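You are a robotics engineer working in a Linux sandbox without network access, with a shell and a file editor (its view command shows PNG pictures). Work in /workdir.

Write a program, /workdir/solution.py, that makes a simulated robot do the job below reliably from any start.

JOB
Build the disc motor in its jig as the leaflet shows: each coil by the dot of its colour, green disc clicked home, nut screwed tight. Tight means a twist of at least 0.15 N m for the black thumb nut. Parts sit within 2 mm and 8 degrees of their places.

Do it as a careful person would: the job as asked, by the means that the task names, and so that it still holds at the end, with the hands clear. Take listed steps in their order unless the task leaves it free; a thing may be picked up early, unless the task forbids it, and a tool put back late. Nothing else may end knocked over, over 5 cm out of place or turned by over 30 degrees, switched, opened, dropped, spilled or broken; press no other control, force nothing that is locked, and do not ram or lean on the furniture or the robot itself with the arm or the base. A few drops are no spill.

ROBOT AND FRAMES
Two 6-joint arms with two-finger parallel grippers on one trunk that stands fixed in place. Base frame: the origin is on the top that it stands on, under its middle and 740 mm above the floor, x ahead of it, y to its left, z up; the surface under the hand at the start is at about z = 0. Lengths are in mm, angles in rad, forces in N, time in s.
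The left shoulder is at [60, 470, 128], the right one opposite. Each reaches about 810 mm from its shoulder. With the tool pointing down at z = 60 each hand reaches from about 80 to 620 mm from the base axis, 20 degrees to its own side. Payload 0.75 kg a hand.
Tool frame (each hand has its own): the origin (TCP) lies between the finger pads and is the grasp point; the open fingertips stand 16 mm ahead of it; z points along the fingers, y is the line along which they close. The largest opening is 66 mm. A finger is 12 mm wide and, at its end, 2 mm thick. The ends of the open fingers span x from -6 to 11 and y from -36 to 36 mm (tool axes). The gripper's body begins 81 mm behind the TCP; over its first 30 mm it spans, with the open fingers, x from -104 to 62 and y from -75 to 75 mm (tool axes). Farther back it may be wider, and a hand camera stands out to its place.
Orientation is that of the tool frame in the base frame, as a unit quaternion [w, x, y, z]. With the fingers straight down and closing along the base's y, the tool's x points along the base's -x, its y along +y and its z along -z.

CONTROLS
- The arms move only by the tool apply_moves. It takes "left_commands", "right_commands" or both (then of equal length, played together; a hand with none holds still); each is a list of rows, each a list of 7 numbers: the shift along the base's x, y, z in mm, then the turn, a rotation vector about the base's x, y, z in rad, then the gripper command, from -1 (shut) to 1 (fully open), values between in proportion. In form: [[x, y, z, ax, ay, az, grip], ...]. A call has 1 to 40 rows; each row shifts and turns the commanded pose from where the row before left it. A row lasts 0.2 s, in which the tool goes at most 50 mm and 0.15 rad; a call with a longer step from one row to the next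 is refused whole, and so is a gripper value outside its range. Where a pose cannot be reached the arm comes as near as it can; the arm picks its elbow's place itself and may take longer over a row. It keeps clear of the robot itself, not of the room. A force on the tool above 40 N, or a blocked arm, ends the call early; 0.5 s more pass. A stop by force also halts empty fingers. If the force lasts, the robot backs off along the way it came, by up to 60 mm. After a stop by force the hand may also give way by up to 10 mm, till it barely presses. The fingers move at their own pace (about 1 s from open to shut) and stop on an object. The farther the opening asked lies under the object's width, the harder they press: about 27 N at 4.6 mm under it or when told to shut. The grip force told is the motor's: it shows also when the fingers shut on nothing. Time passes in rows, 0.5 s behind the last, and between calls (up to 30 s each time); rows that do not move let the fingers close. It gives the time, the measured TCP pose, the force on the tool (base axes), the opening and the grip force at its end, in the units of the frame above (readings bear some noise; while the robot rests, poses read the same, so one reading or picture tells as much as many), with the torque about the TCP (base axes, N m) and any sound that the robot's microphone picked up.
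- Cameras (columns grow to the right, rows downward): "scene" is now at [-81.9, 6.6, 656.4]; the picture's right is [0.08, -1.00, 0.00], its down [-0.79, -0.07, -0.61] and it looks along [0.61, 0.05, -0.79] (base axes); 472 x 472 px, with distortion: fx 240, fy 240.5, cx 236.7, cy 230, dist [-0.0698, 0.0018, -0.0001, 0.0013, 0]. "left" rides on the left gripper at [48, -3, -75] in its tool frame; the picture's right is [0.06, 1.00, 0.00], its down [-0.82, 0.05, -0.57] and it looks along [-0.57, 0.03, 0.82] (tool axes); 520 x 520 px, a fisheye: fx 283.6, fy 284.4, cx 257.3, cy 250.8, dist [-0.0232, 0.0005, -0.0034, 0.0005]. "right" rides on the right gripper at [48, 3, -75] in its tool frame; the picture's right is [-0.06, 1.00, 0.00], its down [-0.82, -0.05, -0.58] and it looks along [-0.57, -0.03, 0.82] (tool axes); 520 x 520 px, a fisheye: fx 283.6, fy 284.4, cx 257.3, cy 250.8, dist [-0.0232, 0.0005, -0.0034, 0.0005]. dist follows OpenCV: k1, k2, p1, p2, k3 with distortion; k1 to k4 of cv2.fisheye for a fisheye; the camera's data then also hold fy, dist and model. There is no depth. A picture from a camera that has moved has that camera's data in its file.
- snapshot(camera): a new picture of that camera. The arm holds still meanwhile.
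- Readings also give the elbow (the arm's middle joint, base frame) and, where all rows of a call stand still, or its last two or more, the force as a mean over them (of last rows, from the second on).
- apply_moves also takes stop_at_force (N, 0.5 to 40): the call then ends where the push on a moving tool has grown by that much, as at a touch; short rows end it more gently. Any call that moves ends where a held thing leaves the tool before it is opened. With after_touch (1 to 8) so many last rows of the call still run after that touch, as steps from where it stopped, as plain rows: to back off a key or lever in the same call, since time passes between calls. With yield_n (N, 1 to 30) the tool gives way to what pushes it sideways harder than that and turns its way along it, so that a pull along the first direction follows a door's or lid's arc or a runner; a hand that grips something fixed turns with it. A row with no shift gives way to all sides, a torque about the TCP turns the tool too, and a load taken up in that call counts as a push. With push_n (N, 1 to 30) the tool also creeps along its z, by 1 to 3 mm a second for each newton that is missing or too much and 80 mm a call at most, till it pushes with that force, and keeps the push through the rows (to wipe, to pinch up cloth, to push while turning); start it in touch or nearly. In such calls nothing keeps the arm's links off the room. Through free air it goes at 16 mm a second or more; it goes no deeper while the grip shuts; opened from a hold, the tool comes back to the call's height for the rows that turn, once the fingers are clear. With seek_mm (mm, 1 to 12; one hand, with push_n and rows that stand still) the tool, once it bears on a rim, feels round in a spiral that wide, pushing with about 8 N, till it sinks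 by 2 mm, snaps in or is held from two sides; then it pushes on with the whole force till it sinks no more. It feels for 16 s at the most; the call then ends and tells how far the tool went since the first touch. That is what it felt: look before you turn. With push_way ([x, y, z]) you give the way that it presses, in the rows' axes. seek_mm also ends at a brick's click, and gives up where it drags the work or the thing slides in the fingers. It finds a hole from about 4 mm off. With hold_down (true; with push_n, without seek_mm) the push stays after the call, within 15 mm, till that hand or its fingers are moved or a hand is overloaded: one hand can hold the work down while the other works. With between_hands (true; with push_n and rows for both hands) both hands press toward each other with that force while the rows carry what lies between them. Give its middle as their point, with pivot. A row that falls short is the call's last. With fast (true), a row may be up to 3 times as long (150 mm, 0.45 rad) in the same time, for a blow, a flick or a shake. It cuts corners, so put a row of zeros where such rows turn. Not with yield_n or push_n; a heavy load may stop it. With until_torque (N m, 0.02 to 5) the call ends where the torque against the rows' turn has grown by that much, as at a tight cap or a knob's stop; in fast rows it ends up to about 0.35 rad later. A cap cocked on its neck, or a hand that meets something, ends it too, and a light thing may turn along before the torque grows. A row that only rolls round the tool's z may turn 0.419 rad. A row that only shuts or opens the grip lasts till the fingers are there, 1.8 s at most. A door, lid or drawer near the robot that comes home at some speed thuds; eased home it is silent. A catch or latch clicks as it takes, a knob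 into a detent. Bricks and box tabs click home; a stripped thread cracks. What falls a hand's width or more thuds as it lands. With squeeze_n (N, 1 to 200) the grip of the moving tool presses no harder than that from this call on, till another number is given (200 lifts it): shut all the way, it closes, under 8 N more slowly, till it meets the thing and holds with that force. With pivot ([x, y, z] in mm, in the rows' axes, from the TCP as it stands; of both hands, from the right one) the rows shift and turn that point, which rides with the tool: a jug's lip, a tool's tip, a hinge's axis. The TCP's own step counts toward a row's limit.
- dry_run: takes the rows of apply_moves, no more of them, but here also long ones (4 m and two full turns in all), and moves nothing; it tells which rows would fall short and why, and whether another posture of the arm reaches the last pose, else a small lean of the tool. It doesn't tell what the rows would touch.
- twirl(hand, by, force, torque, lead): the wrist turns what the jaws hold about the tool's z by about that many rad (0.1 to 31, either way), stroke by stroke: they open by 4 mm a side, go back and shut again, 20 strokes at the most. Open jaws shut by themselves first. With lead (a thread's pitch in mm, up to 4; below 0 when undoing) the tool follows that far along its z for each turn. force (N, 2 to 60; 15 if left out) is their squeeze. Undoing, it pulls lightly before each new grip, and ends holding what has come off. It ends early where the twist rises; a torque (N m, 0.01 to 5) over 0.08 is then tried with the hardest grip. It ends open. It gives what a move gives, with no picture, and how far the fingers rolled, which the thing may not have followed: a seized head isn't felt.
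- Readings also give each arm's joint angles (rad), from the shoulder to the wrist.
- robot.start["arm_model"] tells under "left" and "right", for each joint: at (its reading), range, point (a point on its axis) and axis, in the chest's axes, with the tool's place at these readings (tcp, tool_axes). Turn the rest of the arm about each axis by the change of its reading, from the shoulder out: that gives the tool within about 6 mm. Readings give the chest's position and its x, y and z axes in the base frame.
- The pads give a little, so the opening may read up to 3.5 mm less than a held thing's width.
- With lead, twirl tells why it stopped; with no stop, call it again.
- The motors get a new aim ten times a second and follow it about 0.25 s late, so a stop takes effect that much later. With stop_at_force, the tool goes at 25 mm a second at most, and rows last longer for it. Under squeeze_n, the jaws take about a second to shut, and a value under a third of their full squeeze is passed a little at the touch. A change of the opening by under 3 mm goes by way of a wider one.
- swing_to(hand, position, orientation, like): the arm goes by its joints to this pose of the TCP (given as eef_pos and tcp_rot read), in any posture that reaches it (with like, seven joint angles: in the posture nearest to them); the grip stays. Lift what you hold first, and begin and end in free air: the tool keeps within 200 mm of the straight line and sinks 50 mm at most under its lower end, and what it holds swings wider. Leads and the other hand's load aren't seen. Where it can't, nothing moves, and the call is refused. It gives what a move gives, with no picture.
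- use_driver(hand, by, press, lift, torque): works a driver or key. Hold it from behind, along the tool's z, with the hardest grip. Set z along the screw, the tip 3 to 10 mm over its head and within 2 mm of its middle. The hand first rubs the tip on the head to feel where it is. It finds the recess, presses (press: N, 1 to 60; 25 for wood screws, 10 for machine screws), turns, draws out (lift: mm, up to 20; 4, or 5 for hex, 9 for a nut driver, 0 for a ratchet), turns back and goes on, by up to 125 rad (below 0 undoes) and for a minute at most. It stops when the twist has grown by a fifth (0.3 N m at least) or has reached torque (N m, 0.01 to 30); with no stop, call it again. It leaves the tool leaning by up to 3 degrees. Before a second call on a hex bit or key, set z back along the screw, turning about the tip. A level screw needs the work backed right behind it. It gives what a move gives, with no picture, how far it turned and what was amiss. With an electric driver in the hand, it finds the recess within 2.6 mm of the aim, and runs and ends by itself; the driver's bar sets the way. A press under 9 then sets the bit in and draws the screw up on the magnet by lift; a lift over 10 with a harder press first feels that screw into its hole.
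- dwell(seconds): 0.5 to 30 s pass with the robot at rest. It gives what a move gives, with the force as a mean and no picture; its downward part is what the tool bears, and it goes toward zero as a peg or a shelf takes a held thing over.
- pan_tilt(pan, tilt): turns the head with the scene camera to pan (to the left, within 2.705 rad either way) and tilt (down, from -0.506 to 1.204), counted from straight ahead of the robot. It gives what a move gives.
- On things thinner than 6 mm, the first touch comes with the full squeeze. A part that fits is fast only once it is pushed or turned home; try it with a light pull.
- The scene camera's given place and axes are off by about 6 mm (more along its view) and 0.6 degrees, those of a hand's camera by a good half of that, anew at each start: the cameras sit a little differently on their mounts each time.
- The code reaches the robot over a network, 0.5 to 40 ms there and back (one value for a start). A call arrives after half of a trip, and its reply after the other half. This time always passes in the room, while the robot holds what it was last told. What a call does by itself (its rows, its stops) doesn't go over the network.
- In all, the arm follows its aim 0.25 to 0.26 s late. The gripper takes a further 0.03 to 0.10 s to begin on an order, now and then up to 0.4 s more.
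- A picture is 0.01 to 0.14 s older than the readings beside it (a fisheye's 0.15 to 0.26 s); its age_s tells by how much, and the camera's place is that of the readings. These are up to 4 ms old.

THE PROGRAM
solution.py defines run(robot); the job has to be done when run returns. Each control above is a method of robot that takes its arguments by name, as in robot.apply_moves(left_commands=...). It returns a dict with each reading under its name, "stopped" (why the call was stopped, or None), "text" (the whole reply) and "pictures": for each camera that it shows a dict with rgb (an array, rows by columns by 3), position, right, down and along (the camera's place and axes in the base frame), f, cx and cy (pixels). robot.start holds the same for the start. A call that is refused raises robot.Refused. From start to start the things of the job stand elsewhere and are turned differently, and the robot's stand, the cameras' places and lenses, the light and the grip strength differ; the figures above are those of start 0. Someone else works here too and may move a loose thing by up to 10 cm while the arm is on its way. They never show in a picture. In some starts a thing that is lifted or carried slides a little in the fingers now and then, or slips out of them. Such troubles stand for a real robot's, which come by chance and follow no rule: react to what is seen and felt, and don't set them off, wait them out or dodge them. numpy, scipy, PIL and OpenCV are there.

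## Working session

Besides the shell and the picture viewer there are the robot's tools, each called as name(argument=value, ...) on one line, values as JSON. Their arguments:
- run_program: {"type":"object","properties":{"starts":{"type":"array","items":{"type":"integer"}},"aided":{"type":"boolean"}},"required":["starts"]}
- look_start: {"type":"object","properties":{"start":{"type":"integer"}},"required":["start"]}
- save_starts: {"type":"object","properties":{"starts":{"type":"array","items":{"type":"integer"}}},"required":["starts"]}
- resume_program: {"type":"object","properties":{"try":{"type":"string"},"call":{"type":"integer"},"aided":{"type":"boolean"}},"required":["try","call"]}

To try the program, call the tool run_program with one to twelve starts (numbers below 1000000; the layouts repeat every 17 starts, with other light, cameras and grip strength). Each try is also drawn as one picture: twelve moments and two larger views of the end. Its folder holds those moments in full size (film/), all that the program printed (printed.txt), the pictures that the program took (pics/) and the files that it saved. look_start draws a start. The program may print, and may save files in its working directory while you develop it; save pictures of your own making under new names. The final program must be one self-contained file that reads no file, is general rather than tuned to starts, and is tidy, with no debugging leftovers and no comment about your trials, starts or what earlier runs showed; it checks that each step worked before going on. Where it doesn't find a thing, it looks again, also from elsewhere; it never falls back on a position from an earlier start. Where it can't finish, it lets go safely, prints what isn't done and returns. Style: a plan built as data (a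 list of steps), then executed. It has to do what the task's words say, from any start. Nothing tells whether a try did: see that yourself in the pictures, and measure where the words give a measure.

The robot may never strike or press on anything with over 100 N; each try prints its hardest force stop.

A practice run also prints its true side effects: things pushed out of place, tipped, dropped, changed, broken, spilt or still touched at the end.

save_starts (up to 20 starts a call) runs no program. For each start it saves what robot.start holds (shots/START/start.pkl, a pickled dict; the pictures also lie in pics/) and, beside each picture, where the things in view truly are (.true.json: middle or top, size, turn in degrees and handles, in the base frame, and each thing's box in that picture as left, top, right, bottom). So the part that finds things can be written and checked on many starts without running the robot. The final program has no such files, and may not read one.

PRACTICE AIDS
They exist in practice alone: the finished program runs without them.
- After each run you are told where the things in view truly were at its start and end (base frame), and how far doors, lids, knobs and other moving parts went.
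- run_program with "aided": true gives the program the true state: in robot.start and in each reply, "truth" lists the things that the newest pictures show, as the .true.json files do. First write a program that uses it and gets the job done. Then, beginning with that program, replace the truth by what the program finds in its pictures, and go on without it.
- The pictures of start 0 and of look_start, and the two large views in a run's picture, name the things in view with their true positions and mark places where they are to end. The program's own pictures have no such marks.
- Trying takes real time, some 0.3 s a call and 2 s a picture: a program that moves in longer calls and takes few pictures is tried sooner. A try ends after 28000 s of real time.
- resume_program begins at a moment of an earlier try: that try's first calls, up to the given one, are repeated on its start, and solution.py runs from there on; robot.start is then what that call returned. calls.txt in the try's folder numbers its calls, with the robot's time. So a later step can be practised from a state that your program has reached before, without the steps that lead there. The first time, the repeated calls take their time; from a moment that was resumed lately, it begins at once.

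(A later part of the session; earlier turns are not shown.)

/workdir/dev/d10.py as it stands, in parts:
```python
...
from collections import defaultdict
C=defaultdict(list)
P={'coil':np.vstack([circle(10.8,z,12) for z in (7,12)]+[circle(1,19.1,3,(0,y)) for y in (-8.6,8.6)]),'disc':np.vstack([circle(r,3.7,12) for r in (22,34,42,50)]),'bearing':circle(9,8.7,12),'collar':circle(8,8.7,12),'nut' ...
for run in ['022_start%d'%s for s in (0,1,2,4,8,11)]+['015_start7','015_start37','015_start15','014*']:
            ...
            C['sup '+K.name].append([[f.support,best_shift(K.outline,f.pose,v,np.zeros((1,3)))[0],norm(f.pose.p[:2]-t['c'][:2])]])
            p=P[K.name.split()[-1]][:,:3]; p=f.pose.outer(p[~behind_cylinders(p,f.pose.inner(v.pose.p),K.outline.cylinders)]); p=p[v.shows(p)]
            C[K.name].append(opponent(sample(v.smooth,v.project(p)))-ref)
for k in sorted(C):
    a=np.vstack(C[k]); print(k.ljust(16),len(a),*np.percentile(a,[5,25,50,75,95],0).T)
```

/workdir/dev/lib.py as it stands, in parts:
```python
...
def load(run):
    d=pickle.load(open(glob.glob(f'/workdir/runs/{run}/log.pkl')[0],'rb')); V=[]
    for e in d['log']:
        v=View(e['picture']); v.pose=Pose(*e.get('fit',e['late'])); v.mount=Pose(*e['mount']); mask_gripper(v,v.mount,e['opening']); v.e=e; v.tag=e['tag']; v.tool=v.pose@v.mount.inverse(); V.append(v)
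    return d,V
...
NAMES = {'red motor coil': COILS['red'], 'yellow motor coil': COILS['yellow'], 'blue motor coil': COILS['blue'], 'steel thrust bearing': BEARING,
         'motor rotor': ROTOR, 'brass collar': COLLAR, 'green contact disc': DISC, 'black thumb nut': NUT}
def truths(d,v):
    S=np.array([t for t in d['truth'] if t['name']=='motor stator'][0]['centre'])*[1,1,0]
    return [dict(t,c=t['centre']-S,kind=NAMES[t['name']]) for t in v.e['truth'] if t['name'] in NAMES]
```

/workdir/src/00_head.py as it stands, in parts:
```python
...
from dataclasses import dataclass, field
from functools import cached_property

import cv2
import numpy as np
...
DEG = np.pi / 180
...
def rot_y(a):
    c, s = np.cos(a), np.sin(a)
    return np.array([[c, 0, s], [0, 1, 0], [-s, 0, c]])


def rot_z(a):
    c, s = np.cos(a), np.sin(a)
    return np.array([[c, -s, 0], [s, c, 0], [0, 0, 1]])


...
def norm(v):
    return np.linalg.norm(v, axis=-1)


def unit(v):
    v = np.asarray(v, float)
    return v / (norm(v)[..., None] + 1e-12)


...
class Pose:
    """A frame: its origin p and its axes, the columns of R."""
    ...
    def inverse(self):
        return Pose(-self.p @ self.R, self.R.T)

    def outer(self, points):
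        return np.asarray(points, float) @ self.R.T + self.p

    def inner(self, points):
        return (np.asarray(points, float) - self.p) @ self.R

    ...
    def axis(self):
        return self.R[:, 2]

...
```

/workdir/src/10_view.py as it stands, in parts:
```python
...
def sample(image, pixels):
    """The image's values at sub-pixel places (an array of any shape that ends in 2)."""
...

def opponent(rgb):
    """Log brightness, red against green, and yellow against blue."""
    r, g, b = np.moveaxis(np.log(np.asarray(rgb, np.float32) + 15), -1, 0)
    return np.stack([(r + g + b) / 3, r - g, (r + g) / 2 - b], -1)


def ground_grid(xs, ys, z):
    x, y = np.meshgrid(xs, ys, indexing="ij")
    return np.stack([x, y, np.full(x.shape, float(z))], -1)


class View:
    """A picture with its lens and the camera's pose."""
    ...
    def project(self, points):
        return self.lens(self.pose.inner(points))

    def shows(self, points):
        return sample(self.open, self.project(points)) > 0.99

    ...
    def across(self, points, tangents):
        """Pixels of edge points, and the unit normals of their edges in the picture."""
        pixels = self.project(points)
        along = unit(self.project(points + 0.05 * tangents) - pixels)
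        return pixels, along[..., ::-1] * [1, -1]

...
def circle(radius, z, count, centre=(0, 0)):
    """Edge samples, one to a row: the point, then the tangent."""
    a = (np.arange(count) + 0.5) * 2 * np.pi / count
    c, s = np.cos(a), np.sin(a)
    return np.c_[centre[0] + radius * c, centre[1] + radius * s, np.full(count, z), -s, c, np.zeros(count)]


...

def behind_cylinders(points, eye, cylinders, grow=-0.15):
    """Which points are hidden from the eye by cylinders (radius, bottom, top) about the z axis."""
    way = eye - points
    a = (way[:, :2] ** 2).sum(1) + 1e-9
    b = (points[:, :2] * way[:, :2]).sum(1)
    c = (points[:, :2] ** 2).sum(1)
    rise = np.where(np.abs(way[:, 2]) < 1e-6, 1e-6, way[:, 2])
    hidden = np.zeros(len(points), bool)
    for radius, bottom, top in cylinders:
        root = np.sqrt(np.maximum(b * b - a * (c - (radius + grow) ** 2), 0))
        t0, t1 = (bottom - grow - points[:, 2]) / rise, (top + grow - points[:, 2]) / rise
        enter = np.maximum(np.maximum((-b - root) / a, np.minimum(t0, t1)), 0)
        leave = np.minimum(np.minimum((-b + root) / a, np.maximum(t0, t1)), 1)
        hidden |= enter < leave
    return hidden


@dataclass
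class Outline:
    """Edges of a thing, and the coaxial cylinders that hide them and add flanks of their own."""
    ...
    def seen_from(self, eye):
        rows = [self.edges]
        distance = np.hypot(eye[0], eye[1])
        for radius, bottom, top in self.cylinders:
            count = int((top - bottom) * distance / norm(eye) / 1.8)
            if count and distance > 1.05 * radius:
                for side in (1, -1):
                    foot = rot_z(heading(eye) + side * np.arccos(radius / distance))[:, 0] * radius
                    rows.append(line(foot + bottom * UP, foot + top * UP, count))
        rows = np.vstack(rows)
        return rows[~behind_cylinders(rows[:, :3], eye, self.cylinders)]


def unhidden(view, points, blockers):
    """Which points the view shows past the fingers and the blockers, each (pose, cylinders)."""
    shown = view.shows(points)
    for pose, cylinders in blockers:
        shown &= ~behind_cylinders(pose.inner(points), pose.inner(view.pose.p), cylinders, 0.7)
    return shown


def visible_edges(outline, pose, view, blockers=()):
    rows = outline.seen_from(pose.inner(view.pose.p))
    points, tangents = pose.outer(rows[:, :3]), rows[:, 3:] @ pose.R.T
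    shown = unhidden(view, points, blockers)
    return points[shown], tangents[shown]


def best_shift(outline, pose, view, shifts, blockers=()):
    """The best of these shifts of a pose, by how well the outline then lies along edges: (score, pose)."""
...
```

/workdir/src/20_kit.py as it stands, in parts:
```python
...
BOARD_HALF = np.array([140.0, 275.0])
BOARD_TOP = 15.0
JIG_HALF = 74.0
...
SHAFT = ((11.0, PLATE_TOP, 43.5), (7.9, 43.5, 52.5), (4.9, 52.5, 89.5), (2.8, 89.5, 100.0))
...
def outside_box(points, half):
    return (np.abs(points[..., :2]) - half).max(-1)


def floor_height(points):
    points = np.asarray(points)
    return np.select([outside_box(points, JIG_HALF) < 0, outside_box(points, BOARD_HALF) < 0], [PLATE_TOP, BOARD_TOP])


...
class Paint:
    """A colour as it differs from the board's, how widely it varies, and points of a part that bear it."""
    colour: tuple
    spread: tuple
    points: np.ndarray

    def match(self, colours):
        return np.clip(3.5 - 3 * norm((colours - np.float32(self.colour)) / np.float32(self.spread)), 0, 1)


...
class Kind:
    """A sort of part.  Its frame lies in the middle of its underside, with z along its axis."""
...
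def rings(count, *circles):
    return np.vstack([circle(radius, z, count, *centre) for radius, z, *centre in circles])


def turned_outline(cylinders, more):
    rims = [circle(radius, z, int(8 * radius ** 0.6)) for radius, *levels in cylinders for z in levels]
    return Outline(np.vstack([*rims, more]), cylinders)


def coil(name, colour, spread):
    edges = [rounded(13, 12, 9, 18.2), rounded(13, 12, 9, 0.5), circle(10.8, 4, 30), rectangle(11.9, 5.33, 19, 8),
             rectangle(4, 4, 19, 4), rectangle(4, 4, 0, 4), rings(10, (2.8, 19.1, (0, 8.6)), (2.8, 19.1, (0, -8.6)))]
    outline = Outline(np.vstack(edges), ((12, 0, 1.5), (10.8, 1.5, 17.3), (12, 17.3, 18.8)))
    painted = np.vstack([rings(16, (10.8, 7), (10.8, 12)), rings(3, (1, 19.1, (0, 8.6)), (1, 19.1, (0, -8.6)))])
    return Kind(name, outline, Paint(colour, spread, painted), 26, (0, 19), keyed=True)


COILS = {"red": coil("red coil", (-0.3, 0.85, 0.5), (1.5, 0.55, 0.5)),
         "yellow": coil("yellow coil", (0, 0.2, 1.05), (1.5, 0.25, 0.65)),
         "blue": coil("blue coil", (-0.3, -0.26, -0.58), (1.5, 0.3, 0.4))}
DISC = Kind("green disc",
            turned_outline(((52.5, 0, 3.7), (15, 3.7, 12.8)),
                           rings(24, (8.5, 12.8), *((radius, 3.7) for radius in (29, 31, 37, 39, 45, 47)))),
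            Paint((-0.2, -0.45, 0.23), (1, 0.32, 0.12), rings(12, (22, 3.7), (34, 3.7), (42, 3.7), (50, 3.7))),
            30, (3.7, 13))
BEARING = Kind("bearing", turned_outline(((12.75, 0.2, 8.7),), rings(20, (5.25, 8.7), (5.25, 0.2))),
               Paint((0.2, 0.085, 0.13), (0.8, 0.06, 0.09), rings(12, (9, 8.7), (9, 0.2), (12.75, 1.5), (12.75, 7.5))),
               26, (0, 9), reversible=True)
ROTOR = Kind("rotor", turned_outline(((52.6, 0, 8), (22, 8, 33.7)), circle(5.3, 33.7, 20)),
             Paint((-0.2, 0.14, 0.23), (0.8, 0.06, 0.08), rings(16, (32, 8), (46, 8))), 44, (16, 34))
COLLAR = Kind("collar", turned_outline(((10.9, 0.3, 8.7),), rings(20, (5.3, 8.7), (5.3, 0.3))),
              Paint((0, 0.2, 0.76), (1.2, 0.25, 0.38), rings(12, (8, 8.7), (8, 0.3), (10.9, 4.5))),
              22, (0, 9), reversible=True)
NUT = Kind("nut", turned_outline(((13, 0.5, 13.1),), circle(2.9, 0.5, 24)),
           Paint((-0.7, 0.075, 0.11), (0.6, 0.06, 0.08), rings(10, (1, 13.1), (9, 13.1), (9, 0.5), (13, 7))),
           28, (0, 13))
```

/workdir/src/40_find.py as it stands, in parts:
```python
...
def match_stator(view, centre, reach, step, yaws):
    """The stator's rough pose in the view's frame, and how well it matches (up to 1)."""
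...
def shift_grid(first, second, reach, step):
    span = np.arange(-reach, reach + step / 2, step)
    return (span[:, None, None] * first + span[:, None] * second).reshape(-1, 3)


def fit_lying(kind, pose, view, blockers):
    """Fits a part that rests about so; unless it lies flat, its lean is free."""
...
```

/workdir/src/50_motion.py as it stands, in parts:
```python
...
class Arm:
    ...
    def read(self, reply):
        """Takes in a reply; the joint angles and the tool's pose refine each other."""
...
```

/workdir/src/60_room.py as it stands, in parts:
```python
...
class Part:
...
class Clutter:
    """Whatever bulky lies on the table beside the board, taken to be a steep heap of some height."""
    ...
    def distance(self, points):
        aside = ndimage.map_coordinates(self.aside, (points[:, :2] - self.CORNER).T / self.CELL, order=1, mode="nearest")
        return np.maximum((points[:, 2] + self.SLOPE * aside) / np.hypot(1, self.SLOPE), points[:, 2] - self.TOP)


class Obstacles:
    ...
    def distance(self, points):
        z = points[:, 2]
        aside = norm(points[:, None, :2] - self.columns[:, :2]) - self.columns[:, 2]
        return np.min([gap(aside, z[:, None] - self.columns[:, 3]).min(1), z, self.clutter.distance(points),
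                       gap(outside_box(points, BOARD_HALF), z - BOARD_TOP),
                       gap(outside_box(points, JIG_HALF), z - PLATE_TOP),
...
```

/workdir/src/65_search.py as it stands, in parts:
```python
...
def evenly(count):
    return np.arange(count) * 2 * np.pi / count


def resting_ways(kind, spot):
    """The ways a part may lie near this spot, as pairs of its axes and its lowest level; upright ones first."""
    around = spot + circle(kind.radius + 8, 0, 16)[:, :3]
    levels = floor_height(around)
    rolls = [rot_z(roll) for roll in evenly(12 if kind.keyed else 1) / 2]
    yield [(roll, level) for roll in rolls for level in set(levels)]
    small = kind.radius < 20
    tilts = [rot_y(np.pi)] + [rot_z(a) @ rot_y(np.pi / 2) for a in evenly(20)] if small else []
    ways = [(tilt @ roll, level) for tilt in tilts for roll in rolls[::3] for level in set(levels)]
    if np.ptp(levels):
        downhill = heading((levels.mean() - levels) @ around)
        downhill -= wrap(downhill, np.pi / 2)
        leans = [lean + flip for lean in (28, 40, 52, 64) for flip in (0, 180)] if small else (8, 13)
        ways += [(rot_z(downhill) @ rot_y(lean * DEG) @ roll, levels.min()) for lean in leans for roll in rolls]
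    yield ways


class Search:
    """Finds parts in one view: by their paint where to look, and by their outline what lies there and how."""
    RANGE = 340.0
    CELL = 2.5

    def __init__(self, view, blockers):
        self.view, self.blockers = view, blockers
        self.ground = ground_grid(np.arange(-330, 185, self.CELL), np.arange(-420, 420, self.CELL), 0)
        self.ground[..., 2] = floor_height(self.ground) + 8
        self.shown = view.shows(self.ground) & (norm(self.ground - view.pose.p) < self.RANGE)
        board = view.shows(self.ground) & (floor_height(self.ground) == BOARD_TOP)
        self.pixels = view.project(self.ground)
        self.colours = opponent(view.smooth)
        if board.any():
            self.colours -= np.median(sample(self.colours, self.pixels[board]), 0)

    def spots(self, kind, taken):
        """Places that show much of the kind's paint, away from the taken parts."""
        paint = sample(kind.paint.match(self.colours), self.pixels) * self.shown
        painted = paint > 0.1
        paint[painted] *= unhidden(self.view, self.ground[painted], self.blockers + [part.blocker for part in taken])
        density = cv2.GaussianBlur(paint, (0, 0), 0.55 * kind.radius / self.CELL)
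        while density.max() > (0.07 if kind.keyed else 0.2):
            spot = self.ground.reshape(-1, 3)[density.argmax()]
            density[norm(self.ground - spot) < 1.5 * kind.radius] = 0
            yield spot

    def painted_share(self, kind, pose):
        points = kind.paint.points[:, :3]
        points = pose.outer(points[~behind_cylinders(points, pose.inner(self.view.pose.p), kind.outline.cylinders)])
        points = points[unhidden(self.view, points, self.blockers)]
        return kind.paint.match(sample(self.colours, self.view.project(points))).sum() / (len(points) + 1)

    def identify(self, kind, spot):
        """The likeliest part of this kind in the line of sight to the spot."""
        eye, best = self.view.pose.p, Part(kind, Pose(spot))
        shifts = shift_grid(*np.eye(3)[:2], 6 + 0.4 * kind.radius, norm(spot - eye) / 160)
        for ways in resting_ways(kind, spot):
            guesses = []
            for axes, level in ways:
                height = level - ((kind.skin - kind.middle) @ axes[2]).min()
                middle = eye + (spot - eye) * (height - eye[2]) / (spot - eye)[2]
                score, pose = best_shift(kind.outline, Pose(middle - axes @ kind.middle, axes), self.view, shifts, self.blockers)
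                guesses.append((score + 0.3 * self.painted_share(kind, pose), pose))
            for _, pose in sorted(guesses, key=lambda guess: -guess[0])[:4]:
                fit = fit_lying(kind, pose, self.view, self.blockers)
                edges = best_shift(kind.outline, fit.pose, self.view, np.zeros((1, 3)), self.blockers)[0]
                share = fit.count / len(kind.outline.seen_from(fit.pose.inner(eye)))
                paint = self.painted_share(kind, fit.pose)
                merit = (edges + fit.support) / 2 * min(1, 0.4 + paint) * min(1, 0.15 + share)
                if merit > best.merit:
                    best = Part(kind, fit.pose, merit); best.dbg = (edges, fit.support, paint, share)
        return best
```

```bash
cd /workdir && python - <<'EOF'
s=open('src/10_view.py').read()
s=s.replace('''def behind_cylinders(points, eye, cylinders, grow=-0.15):
    """Which points are hidden from the eye by cylinders (radius, bottom, top) about the z axis."""''','''def covered_share(points, eye, cylinders, grow=-0.15):
    """What share of each point's way to the eye lies behind cylinders (radius, bottom, top) about the z axis."""''')
s=s.replace("    hidden = np.zeros(len(points), bool)\n","    share = np.zeros(len(points))\n").replace('''        hidden |= enter < leave
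    return hidden''','''        share = np.maximum(share, leave * (enter < leave))
    return share''')
s=s.replace("rows[~behind_cylinders(rows[:, :3], eye, self.cylinders)]","rows[covered_share(rows[:, :3], eye, self.cylinders) == 0]")
s=s.replace("shown &= ~behind_cylinders(pose.inner(points), pose.inner(view.pose.p), cylinders, 0.7)","shown &= covered_share(pose.inner(points), pose.inner(view.pose.p), cylinders, 0.7) == 0")
open('src/10_view.py','w').write(s)
s=open('src/20_kit.py').read()
s=s.replace('''    """A colour as it differs from the board's, how widely it varies, and points of a part that bear it."""
    colour: tuple
    spread: tuple
    points: np.ndarray
''','''    """A colour as it differs from the board's, how widely it varies, and which points of a part bear it."""
    colour: tuple
    spread: tuple
    covers: Callable
''')
s=s.replace('''    painted = np.vstack([rings(16, (10.8, 7), (10.8, 12)), rings(3, (1, 19.1, (0, 8.6)), (1, 19.1, (0, -8.6)))])
    return Kind(name, outline, Paint(colour, spread, painted), 26, (0, 19), keyed=True)''','''    paint = Paint(colour, spread, lambda x, y, z: (abs(z - 9.5) < 5.5) | (z > 18) & (np.hypot(x, abs(y) - 8.6) < 2.8))
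    return Kind(name, outline, paint, 26, (0, 19), keyed=True)''')
s=s.replace("rings(12, (22, 3.7), (34, 3.7), (42, 3.7), (50, 3.7))),\n            30","outside(15.5)), 30")
s=s.replace("rings(12, (9, 8.7), (9, 0.2), (12.75, 1.5), (12.75, 7.5))),\n               26","outside(5.3)), 26")
s=s.replace("rings(16, (32, 8), (46, 8))","outside(22.5)")
s=s.replace("rings(12, (8, 8.7), (8, 0.3), (10.9, 4.5))),\n              22","outside(4)), 22")
s=s.replace("rings(10, (1, 13.1), (9, 13.1), (9, 0.5), (13, 7))),\n           28","lambda x, y, z: (z > 1) | (np.hypot(x, y) > 2.9)),\n           28")
s=s.replace('''def turned_outline''','''def outside(radius):
    return lambda x, y, z: np.hypot(x, y) > radius


def turned_outline''')
open('src/20_kit.py','w').write(s)
s=open('src/00_head.py').read()
s=s.replace("from functools import cached_property\n","from functools import cached_property\nfrom typing import Callable\n")
open('src/00_head.py','w').write(s)
s=open('src/65_search.py').read()
i=s.index('class Search')
s=s[:i]+'''class Search:
    """Finds parts in one view: by their paint where to look, and by their outline what lies there and how."""
    RANGE = 320.0
    CELL = 2.5
    LIKELY = 0.5
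    SURE = 0.68

    def __init__(self, view, clutter, blockers):
        self.view, self.blockers = view, blockers
        self.ground = ground_grid(np.arange(-330, 180, self.CELL), np.arange(-420, 420, self.CELL), 0)
        self.ground[..., 2] = floor_height(self.ground) + 8
        self.pixels = view.project(self.ground)
        self.wanted = view.shows(self.ground)
        self.colours = opponent(view.smooth)
        board = self.wanted & (floor_height(self.ground) == BOARD_TOP)
        if board.any():
            self.colours -= np.median(sample(self.colours, self.pixels[board]), 0)
        self.wanted &= norm(self.ground - view.pose.p) < self.RANGE
        self.wanted[self.wanted] = clutter.distance(self.ground[self.wanted]) > 0

    def spots(self, kind):
        """Wanted places that show more of the kind's paint than their surroundings do."""
        paint = sample(kind.paint.match(self.colours) * self.view.open, self.pixels)
        near, wide = (cv2.GaussianBlur(paint, (0, 0), size * kind.radius / self.CELL) for size in (0.55, 1.5))
        density = near - 0.8 * wide
        while (density * self.wanted).max() > (0.05 if kind.keyed else 0.15):
            spot = self.ground.reshape(-1, 3)[(density * self.wanted).argmax()]
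            density[norm(self.ground - spot) < 1.5 * kind.radius] = 0
            yield spot

    def leave_out(self, part):
        ground, eye = part.pose.inner(self.ground[self.wanted]), part.pose.inner(self.view.pose.p)
        self.wanted[self.wanted] = covered_share(1.2 * ground - 0.2 * eye, eye, part.kind.outline.cylinders, 5) == 0

    def paint_overlap(self, kind, pose):
        """How well the paint that is seen covers the paint that a part in this pose would show, from 0 to 1."""
        eye = pose.inner(self.view.pose.p)
        sight = unit(kind.middle - eye)
        aside = unit(np.cross(sight, (0.1, 0.2, 1)))
        window = shift_grid(aside, np.cross(sight, aside), kind.radius + 8, kind.radius / 11)
        behind = 2 * (kind.middle + window[norm(window) < kind.radius + 8]) - eye
        share = covered_share(behind, eye, kind.outline.cylinders, 0)
        hits = behind + np.where(share > 0, share, 0.5)[:, None] * (eye - behind)
        shown = unhidden(self.view, pose.outer(hits), self.blockers)
        expected = shown & (share > 0) & kind.paint.covers(*hits.T)
        seen = shown * kind.paint.match(sample(self.colours, self.view.project(pose.outer(hits))))
        return (seen * expected).sum() / (np.maximum(seen, expected).sum() + 1)

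    def judge(self, kind, guess):
        fit = fit_lying(kind, guess, self.view, self.blockers)
        edges = best_shift(kind.outline, fit.pose, self.view, np.zeros((1, 3)), self.blockers)[0]
        in_sight = fit.count / len(kind.outline.seen_from(fit.pose.inner(self.view.pose.p)))
        paint = self.paint_overlap(kind, fit.pose)
        merit = (edges + fit.support) / 2 * min(1, 0.4 + 0.9 * paint) * min(1, 0.15 + in_sight)
        part = Part(kind, fit.pose, merit); part.dbg = (edges, fit.support, paint, in_sight)
        return part

    def identify(self, kind, spot):
        """The likeliest part of this kind in the line of sight to the spot."""
        eye, found = self.view.pose.p, []
        shifts = shift_grid(*np.eye(3)[:2], 6 + 0.4 * kind.radius, norm(spot - eye) / 180)
        for ways in resting_ways(kind, spot):
            guesses = []
            for axes, level in ways:
                height = level - ((kind.skin - kind.middle) @ axes[2]).min()
                middle = eye + (spot - eye) * (height - eye[2]) / (spot - eye)[2]
                pose = Pose(middle - axes @ kind.middle, axes)
                guesses.append(best_shift(kind.outline, pose, self.view, shifts, self.blockers))
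            guesses.sort(key=lambda guess: -guess[0])
            guesses = sorted(guesses[:15], key=lambda guess: -guess[0] - 0.5 * self.paint_overlap(kind, guess[1]))
            found += [self.judge(kind, pose) for _, pose in guesses[:4]]
            if max(part.merit for part in found) > self.SURE:
                break
        return max(found, key=lambda part: part.merit + 0.04 * (kind.keyed and part.pose.tilt < 5 * DEG))

    def parts(self, kinds):
        """The likely parts of these kinds."""
        for kind in kinds:
            for spot in self.spots(kind):
                part = self.identify(kind, spot)
                if part.merit > self.SURE:
                    self.leave_out(part)
                if part.merit > self.LIKELY:
                    yield part
'''
s=s.replace('''    yield [(roll, level) for roll in rolls for level in set(levels)]
    small = kind.radius < 20
    tilts = [rot_y(np.pi)] + [rot_z(a) @ rot_y(np.pi / 2) for a in evenly(20)] if small else []
''','''    small = kind.radius < 20
    flips = (0, 180) if small and not kind.reversible else (0,)
    yield [(rot_y(flip * DEG) @ roll, level) for flip in flips for roll in rolls for level in set(levels)]
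    tilts = [rot_z(a) @ rot_y((90 + flip) * DEG) for a in evenly(10 * small) / 2 for flip in flips]
''').replace("for flip in (0, 180)] if small","for flip in flips] if small").replace("upright ones first","flat ones first")
s=s.replace("return np.arange(count) * 2 * np.pi / count","return np.linspace(0, 2 * np.pi, count, endpoint=False)")
open('src/65_search.py','w').write(s)
EOF
cd dev; cat >> lib.py <<'EOF'
def clutter_of(s):
    st=pickle.load(open(f'/workdir/shots/{int(s)%17}/start.pkl','rb')); v=View(st['pictures']['scene'])
    board,_=match_stator(v,(350,0),200,3,np.arange(-12,12.1,3)*DEG); v.pose=board.inverse()@v.pose; return Clutter(v)
ORDER=[DISC,ROTOR,*COILS.values(),COLLAR,BEARING,NUT]
EOF
cat > d11.py <<'EOF'
from lib import *
rows=[]; Search.LIKELY=0.3
for s in sys.argv[1:]:
    d,V=load(f'022_start{s}'); t0=time.time(); C=clutter_of(s)
    for i,v in enumerate(V):
        if v.tag=='setup': continue
        S=Search(v,C,[(Pose(),SHAFT)]); T=truths(d,v); S.wanted&=outside_box(S.ground,JIG_HALF+5)>0
        for p in S.parts(ORDER):
                K=p.kind; t=min(T,key=lambda t:norm(t['c']-p.middle)); e=norm(t['c']-p.middle)
                rows.append((K.name,t['kind'] is K and e<7,p.merit,np.array(p.dbg),s,i,p.middle,p.pose.tilt/DEG,t['kind'].name if e<t['kind'].radius+10 else '-',t['tilt'],e,norm(p.middle-v.pose.p)))
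    print(s,time.time()-t0)
pickle.dump(rows,open('/tmp/rows%s.pkl'%sys.argv[1],'wb'))
EOF
cat > d12.py <<'EOF'
from lib import *
rows=sum([pickle.load(open(f,'rb')) for f in glob.glob('/tmp/rows*.pkl')],[])
def pr(r): print('   ',r[1],'%.2f'%r[2],r[3],r[4],r[5],r[6].round(),'tilt %.0f'%r[7],r[8],r[9],'e %.1f d %.0f'%r[10:])
for K in NAMES.values():
    R=sorted([r for r in rows if r[0]==K.name],key=lambda r:-r[2])
    ok=lambda r: r[1] and (abs(r[7]-r[9])<7 or K.reversible and abs(180-r[7]-r[9])<7)
    T=[r for r in R if ok(r) and r[3][3]>0.8]; F=[r for r in R if not ok(r)]
    print(K.name,len(T),len(F),np.percentile([r[2] for r in T],[0,10,50,90]),np.median([r[3] for r in T],0))
    for r in T[-1:]+[r for r in F[:4] if r[2]>0.48]: pr(r)
sp={}
for r in rows:
    if r[1] and r[9]>5: sp.setdefault((r[4],r[0],r[9]),[]).append('%.2f/%.0f/%.0f'%(r[2],r[7],r[11]))
for k in sp: print(k,*sp[k])
EOF
(OMP_NUM_THREADS=1 timeout 500 python d11.py 0 1 2 & OMP_NUM_THREADS=1 timeout 500 python d11.py 4 8 11; wait); python d12.py
```

```text
0 47.9035804271698
1 66.7716908454895
2 65.66710233688354
4 90.9689211845398
8 68.78802037239075
11 39.52939438819885
red coil 43 16 [0.51 0.63 0.73 0.82] [0.71 0.8  0.65 1.  ]
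    True 0.51 [0.64 0.53 0.51 0.94] 2 16 [-29. 199.  26.] tilt 0 red coil 0 e 0.7 d 171
    True 0.64 [0.53 0.76 0.69 1.  ] 11 19 [ -1. 181.  26.] tilt 180 red coil 0 e 1.3 d 290
    True 0.64 [0.53 0.76 0.69 1.  ] 11 19 [ -1. 181.  26.] tilt 180 red coil 0 e 1.4 d 289
    True 0.58 [0.52 0.66 0.65 0.99] 1 19 [ 69. 118.  24.] tilt 180 red coil 0 e 2.3 d 262
    True 0.58 [0.44 0.72 0.66 1.  ] 8 17 [98. 85. 25.] tilt 180 red coil 0 e 4.6 d 326
yellow coil 54 44 [0.37 0.5  0.68 0.77] [0.67 0.77 0.64 1.  ]
    True 0.37 [0.43 0.45 0.49 0.85] 11 20 [-164.   70.   10.] tilt 92 yellow coil 90 e 5.7 d 168
    True 0.74 [0.67 0.81 0.75 1.  ] 11 17 [-69. 178.  25.] tilt 180 yellow coil 0 e 2.0 d 263
    False 0.70 [0.72 0.71 0.65 0.99] 0 18 [152. 169.  13.] tilt 44 collar 53 e 3.9 d 287
    False 0.68 [0.74 0.62 0.71 0.99] 0 21 [150. 171.  14.] tilt 43 collar 53 e 3.4 d 134
    False 0.68 [0.75 0.61 0.72 1.  ] 0 21 [150. 171.  14.] tilt 43 collar 53 e 3.4 d 134
blue coil 34 86 [0.6  0.61 0.67 0.74] [0.7  0.75 0.68 1.  ]
    True 0.60 [0.45 0.76 0.84 1.  ] 8 15 [ 12. 110.  24.] tilt 0 blue coil 0 e 2.1 d 275
    True 0.68 [0.61 0.75 0.85 1.  ] 8 15 [106. 202.  25.] tilt 180 blue coil 0 e 1.4 d 240
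    True 0.68 [0.61 0.74 0.85 1.  ] 8 15 [106. 202.  25.] tilt 180 blue coil 0 e 1.4 d 240
    True 0.68 [0.56 0.79 0.77 1.  ] 11 19 [ -0. 121.  25.] tilt 180 blue coil 0 e 1.1 d 263
    True 0.67 [0.56 0.78 0.77 1.  ] 11 19 [ -0. 121.  25.] tilt 180 blue coil 0 e 1.1 d 262
bearing 22 194 [0.33 0.39 0.73 0.82] [0.75 0.76 0.69 1.  ]
    True 0.33 [0.51 0.68 0.17 1.  ] 4 19 [-169.  -67.    4.] tilt 0 bearing 180 e 2.2 d 285
    False 0.81 [0.84 0.93 0.66 0.77] 4 22 [-130.   13.   13.] tilt 87 - 180 e 87.4 d 179
    False 0.78 [0.83 0.93 0.71 0.73] 4 22 [-130.  -29.   13.] tilt 87 - 180 e 54.0 d 146
    False 0.76 [0.88 0.94 0.6  0.74] 1 16 [-128.   19.   12.] tilt 54 - 0 e 65.8 d 291
    False 0.70 [0.71 0.9  0.64 0.74] 11 16 [174. 203.  12.] tilt 90 - 0 e 85.2 d 245
rotor 5 0 [0.61 0.63 0.65 0.71] [0.62 0.7  0.9  0.9 ]
    True 0.61 [0.55 0.68 0.91 0.9 ] 4 13 [  68. -227.   33.] tilt 1 rotor 1 e 2.5 d 191
collar 23 28 [0.52 0.58 0.76 0.88] [0.78 0.78 0.79 1.  ]
    True 0.52 [0.4  0.8  0.52 1.  ] 11 19 [-24. 226.  19.] tilt 0 collar 0 e 4.4 d 302
    True 0.67 [0.61 0.73 0.77 1.  ] 0 22 [155. 167.  11.] tilt 41 collar 53 e 6.4 d 215
green disc 10 0 [0.48 0.5  0.61 0.7 ] [0.7  0.77 0.54 0.99]
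    True 0.48 [0.59 0.64 0.42 0.99] 2 12 [ -72. -166.   22.] tilt 0 green disc 0 e 1.1 d 236
nut 26 17 [0.57 0.6  0.66 0.73] [0.69 0.67 0.72 1.  ]
    True 0.57 [0.5  0.63 0.83 1.  ] 0 22 [ 93. 253.  22.] tilt 0 nut 0 e 0.7 d 136
    False 0.60 [0.56 0.71 0.61 0.88] 8 13 [-184.  374.   13.] tilt 84 - 40 e 187.6 d 188
    False 0.55 [0.58 0.67 0.54 0.97] 8 13 [-196.  362.   13.] tilt 84 - 40 e 193.4 d 188
    False 0.55 [0.51 0.67 0.59 0.91] 8 13 [-168.  389.   13.] tilt 84 - 40 e 182.4 d 190
('0', 'collar', 53) 0.61/52/133 0.76/50/134 0.66/51/213 0.67/41/215
('1', 'green disc', 11) 0.64/11/203 0.70/11/175
('1', 'bearing', 44) 0.35/38/269 0.40/66/200 0.84/41/195 0.81/42/132 0.73/44/134 0.80/41/115
('1', 'collar', 180) 0.76/0/291 0.54/0/363 0.80/0/169 0.81/0/164
('2', 'yellow coil', 90) 0.56/85/301 0.57/86/300 0.48/89/205 0.57/88/131 0.37/91/132 0.68/89/136 0.55/86/308 0.55/86/307
('4', 'bearing', 180) 0.36/0/287 0.84/0/197 0.33/0/285 0.77/0/136 0.81/0/131
('4', 'yellow coil', 39) 0.57/39/296 0.46/141/298 0.46/141/212 0.71/38/134 0.68/39/136 0.68/39/136 0.49/142/269 0.50/142/269
('4', 'nut', 180) 0.41/0/272 0.62/180/194 0.74/179/133 0.69/180/168
('8', 'bearing', 40) 0.37/66/229 0.57/41/253 0.38/37/184 0.69/39/134 0.61/39/133 0.37/29/142 0.43/39/110
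('8', 'nut', 180) 0.65/180/272 0.34/0/216 0.58/180/192 0.42/0/148 0.65/179/170 0.69/179/133 0.74/179/132
('11', 'yellow coil', 90) 0.48/90/267 0.49/91/267 0.71/89/131 0.52/91/168 0.37/92/168 0.70/91/174
```

```bash
cd /workdir/dev && sed -e 's/~behind_cylinders(p,f.pose.inner(v.pose.p),K.outline.cylinders)/covered_share(p,f.pose.inner(v.pose.p),K.outline.cylinders)==0/' -e 's/^C=defaultdict(list)/C=defaultdict(list); _o=opponent; opponent=lambda x:_o(x-12)/' -e 's/\[5,25,50,75,95\]/[10,25,50,75,90]/' -e 's/circle(10.8,z,12) for z in (7,12)/circle(10.8,z,12) for z in (8,10)/' -e "s/p=p\[v.shows(p)\]/p=p[v.shows(p)\&((not K.keyed)|(p[:,2]-f.pose.p[2]>18)|((unit((p-f.pose.p)*[1,1,0])*unit(v.pose.p-p)).sum(1)>0.35))]/" d10.py > d14.py; python d14.py | grep -v sup
```

```text
bearing          249 [-0.24  0.03  0.33  0.44  0.48] [0.08 0.09 0.09 0.1  0.11] [0.11 0.12 0.13 0.16 0.19]
blue coil        1272 [-1.07 -0.91 -0.57  0.05  0.09] [-0.5  -0.42 -0.35 -0.28 -0.2 ] [-0.9  -0.82 -0.73 -0.62 -0.5 ]
board            15026 [-0.31 -0.12 -0.    0.07  0.16] [-0.02 -0.01  0.    0.01  0.08] [-0.02 -0.01  0.    0.02  0.17]
collar           282 [-0.06 -0.01  0.1   0.3   0.39] [0.13 0.23 0.26 0.28 0.29] [0.64 0.8  0.89 0.95 0.99]
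green disc       571 [-0.43 -0.32 -0.22 -0.13  0.09] [-0.69 -0.61 -0.52 -0.42 -0.26] [0.19 0.21 0.23 0.26 0.29]
nut              285 [-1.41 -1.1  -0.73 -0.59 -0.4 ] [-0.02  0.06  0.09  0.1   0.1 ] [0.04 0.08 0.12 0.14 0.15]
red coil         1153 [-1.18 -1.01 -0.74 -0.04  0.  ] [0.76 0.92 1.16 1.31 1.4 ] [0.49 0.59 0.74 0.82 0.89]
ref              130 [4.42 4.57 4.74 4.87 4.94] [-0.1  -0.09 -0.07 -0.03 -0.01] [-0.13 -0.12 -0.1  -0.03  0.01]
rotor            376 [-0.4  -0.31 -0.26 -0.23 -0.19] [0.14 0.15 0.16 0.16 0.17] [0.25 0.26 0.27 0.28 0.29]
table            19595 [-0.22 -0.    0.08  0.13  0.17] [-0.44 -0.42 -0.41 -0.39 -0.36] [-0.05 -0.04 -0.03 -0.02 -0.01]
yellow coil      766 [-0.8  -0.65 -0.23  0.43  0.53] [0.08 0.14 0.27 0.29 0.3 ] [0.67 0.85 1.38 1.61 1.81]
```

```bash
cd /workdir && python - <<'EOF'
s=open('src/10_view.py').read()
s=s.replace('''def opponent(rgb):
    """Log brightness, red against green, and yellow against blue."""''','''def opponent(rgb, haze=15):
    """Log brightness, red against green, and yellow against blue; the haze calms dark pixels."""''').replace("np.float32) + 15)","np.float32) + haze)")
s=s.replace('''    """Which points the view shows past the fingers and the blockers, each (pose, cylinders)."""
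    shown = view.shows(points)
''','''    """Which points the view shows past the fingers, the board's edge and the blockers, each (pose, cylinders)."""
    way = view.pose.p - points
    depth = BOARD_TOP - points[:, 2]
    sunk = (depth > 2) & (outside_box(points, BOARD_HALF) > -3)
    shown = view.shows(points) & ~(sunk & (outside_box(points + way * np.c_[depth / way[:, 2]], BOARD_HALF) < 1))
''')
s=s.replace('''@dataclass
class Fit:''','''def edge_agreement(outline, pose, view, blockers):
    """How well the outline lies along edges, in the direction in which it does so least."""
    pixels, normals = view.across(*visible_edges(outline, pose, view, blockers))
    x, y = normals.T
    agreement = (sample(view.edge_field, pixels) * np.c_[x * x - y * y, 2 * x * y]).sum(1)
    weights = (normals @ circle(1, 0, 16)[:8, :2].T) ** 2
    return (agreement @ weights / (weights.sum(0) + 1)).min()


@dataclass
class Fit:''')
open('src/10_view.py','w').write(s)
s=open('src/20_kit.py').read()
s=s.replace("(-0.3, 0.85, 0.5), (1.5, 0.55, 0.5)","(-0.4, 1.1, 0.68), (2, 0.7, 0.6)").replace("(0, 0.2, 1.05), (1.5, 0.25, 0.65)","(0, 0.24, 1.4), (2, 0.35, 0.75)").replace("(-0.3, -0.26, -0.58), (1.5, 0.3, 0.4)","(-0.4, -0.35, -0.73), (2, 0.38, 0.48)")
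s=s.replace("(-0.2, -0.45, 0.23), (1, 0.32, 0.12)","(-0.2, -0.35, 0.35), (1.2, 0.55, 0.25)").replace("(0.2, 0.085, 0.13), (0.8, 0.06, 0.09)","(0.2, 0.09, 0.14), (0.9, 0.07, 0.1)").replace("(-0.2, 0.14, 0.23), (0.8, 0.06, 0.08)","(-0.2, 0.16, 0.26), (0.9, 0.07, 0.09)")
s=s.replace("(0, 0.2, 0.76), (1.2, 0.25, 0.38)","(-0.1, 0.18, 0.8), (1.5, 0.32, 0.36)").replace("(-0.7, 0.075, 0.11), (0.6, 0.06, 0.08)","(-0.8, 0.085, 0.12), (0.7, 0.07, 0.09)")
open('src/20_kit.py','w').write(s)
s=open('src/65_search.py').read()
s=s.replace("opponent(view.smooth)","opponent(view.smooth, 3)")
s=s.replace("best_shift(kind.outline, fit.pose, self.view, np.zeros((1, 3)), self.blockers)[0]","edge_agreement(kind.outline, fit.pose, self.view, self.blockers)")
s=s.replace("min(1, 0.15 + in_sight)","min(1, 0.15 + in_sight) ** 2")
s=s.replace("in_sight = fit.count / len(kind.outline.seen_from(fit.pose.inner(self.view.pose.p)))","in_sight = np.mean(self.view.shows(fit.pose.outer(kind.skin)))")
s=s.replace("norm(self.ground - view.pose.p) < self.RANGE","norm(self.ground - view.pose.p) < min(self.RANGE, 1.9 * (view.pose.p[2] - BOARD_TOP))")
s=s.replace("LIKELY = 0.5","LIKELY = 0.45").replace("SURE = 0.68","SURE = 0.63")
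open('src/65_search.py','w').write(s)
EOF
cd dev; sed -i 's/^ORDER=.*/ORDER=[DISC,ROTOR,COLLAR,*COILS.values(),BEARING,NUT]/' lib.py; (OMP_NUM_THREADS=1 timeout 500 python d11.py 0 1 2 & OMP_NUM_THREADS=1 timeout 500 python d11.py 4 8 11; wait); python d12.py
```

```text
4 56.07190299034119
8 38.36945676803589
11 27.166768789291382
0 45.966981649398804
1 46.02815866470337
2 42.95712900161743
red coil 35 0 [0.58 0.65 0.73 0.8 ] [0.67 0.81 0.69 1.  ]
    True 0.58 [0.68 0.67 0.52 1.  ] 11 16 [  1. 180.  24.] tilt 0 red coil 0 e 1.1 d 170
yellow coil 41 15 [0.32 0.48 0.67 0.76] [0.66 0.77 0.66 1.  ]
    True 0.32 [0.23 0.52 0.49 1.  ] 2 14 [-164.  115.   13.] tilt 86 yellow coil 90 e 7.0 d 294
    True 0.71 [0.6  0.81 0.78 1.  ] 11 17 [-69. 178.  25.] tilt 180 yellow coil 0 e 2.0 d 263
    True 0.66 [0.53 0.79 0.74 0.99] 0 16 [-98.  27.  25.] tilt 180 yellow coil 0 e 0.5 d 251
    True 0.62 [0.49 0.75 0.7  1.  ] 0 15 [-98.  26.  24.] tilt 180 yellow coil 0 e 1.0 d 263
    True 0.56 [0.42 0.7  0.77 1.  ] 0 19 [-98.  29.  25.] tilt 180 yellow coil 0 e 1.8 d 208
blue coil 30 6 [0.58 0.59 0.66 0.72] [0.63 0.79 0.59 1.  ]
    True 0.58 [0.63 0.71 0.51 1.  ] 4 16 [ 89. 183.  25.] tilt 1 blue coil 0 e 0.4 d 185
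    True 0.58 [0.44 0.72 0.71 1.  ] 2 14 [-29. 110.  24.] tilt 180 blue coil 0 e 2.9 d 320
    True 0.58 [0.44 0.71 0.71 1.  ] 2 14 [-29. 111.  24.] tilt 180 blue coil 0 e 3.0 d 321
    True 0.55 [0.39 0.71 0.77 1.  ] 0 17 [ 44. 180.  25.] tilt 180 blue coil 0 e 0.9 d 325
    True 0.53 [0.52 0.69 0.71 0.79] 8 11 [108. 200.  25.] tilt 180 blue coil 0 e 3.0 d 306
bearing 20 93 [0.39 0.43 0.73 0.8 ] [0.72 0.76 0.74 1.  ]
    True 0.39 [0.54 0.79 0.2  1.  ] 8 14 [-16. 287.  12.] tilt 37 bearing 40 e 2.2 d 184
    False 0.54 [0.45 0.84 0.47 1.  ] 1 15 [-132.   39.   27.] tilt 87 - 0 e 45.5 d 248
    False 0.52 [0.45 0.87 0.44 1.  ] 8 11 [-131.   36.   27.] tilt 87 - 0 e 95.7 d 253
    False 0.52 [0.45 0.77 0.51 1.  ] 2 19 [-131.   38.   26.] tilt 87 - 0 e 43.6 d 186
    False 0.52 [0.35 0.94 0.7  0.75] 4 22 [-130.   20.   13.] tilt 87 - 180 e 94.0 d 184
rotor 4 0 [0.6  0.61 0.65 0.69] [0.57 0.72 0.89 0.95]
    True 0.60 [0.53 0.68 0.89 0.9 ] 4 13 [  68. -227.   33.] tilt 1 rotor 1 e 2.5 d 191
collar 21 5 [0.53 0.58 0.75 0.85] [0.74 0.81 0.81 1.  ]
    True 0.53 [0.44 0.61 0.9  1.  ] 0 20 [150. 171.  12.] tilt 52 collar 53 e 1.3 d 133
    True 0.55 [0.39 0.72 0.77 1.  ] 0 22 [155. 167.  11.] tilt 41 collar 53 e 6.3 d 215
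green disc 10 0 [0.61 0.62 0.71 0.8 ] [0.66 0.77 0.73 0.97]
    True 0.61 [0.58 0.64 0.74 0.99] 2 12 [ -72. -166.   22.] tilt 0 green disc 0 e 1.1 d 236
nut 27 4 [0.49 0.55 0.6  0.67] [0.57 0.67 0.73 1.  ]
    True 0.49 [0.34 0.63 0.84 1.  ] 0 22 [ 93. 253.  22.] tilt 0 nut 0 e 0.7 d 136
('0', 'collar', 53) 0.59/46/288 0.58/47/289 0.53/52/133 0.73/50/134 0.55/41/215 0.54/58/209
('1', 'green disc', 11) 0.81/11/203 0.78/11/175
('1', 'collar', 180) 0.68/0/292 0.78/0/169 0.79/0/164
('1', 'bearing', 44) 0.82/39/197 0.78/42/132 0.71/43/134 0.78/41/115
('2', 'yellow coil', 90) 0.48/85/301 0.32/86/294 0.44/89/205 0.54/88/131 0.67/89/136
('4', 'yellow coil', 39) 0.56/39/296 0.57/39/296 0.34/37/211 0.68/38/134 0.66/39/136
('4', 'bearing', 180) 0.82/0/197 0.75/0/136 0.79/0/131
('4', 'nut', 180) 0.59/180/194 0.69/179/133 0.65/180/168
('8', 'nut', 180) 0.60/180/272 0.55/180/192 0.59/179/170 0.63/179/133 0.70/179/132
('8', 'bearing', 40) 0.44/60/252 0.39/37/184 0.66/39/134 0.59/39/133 0.42/39/110
('11', 'yellow coil', 90) 0.41/90/267 0.71/89/131 0.51/91/168 0.63/91/174 0.40/87/170
```

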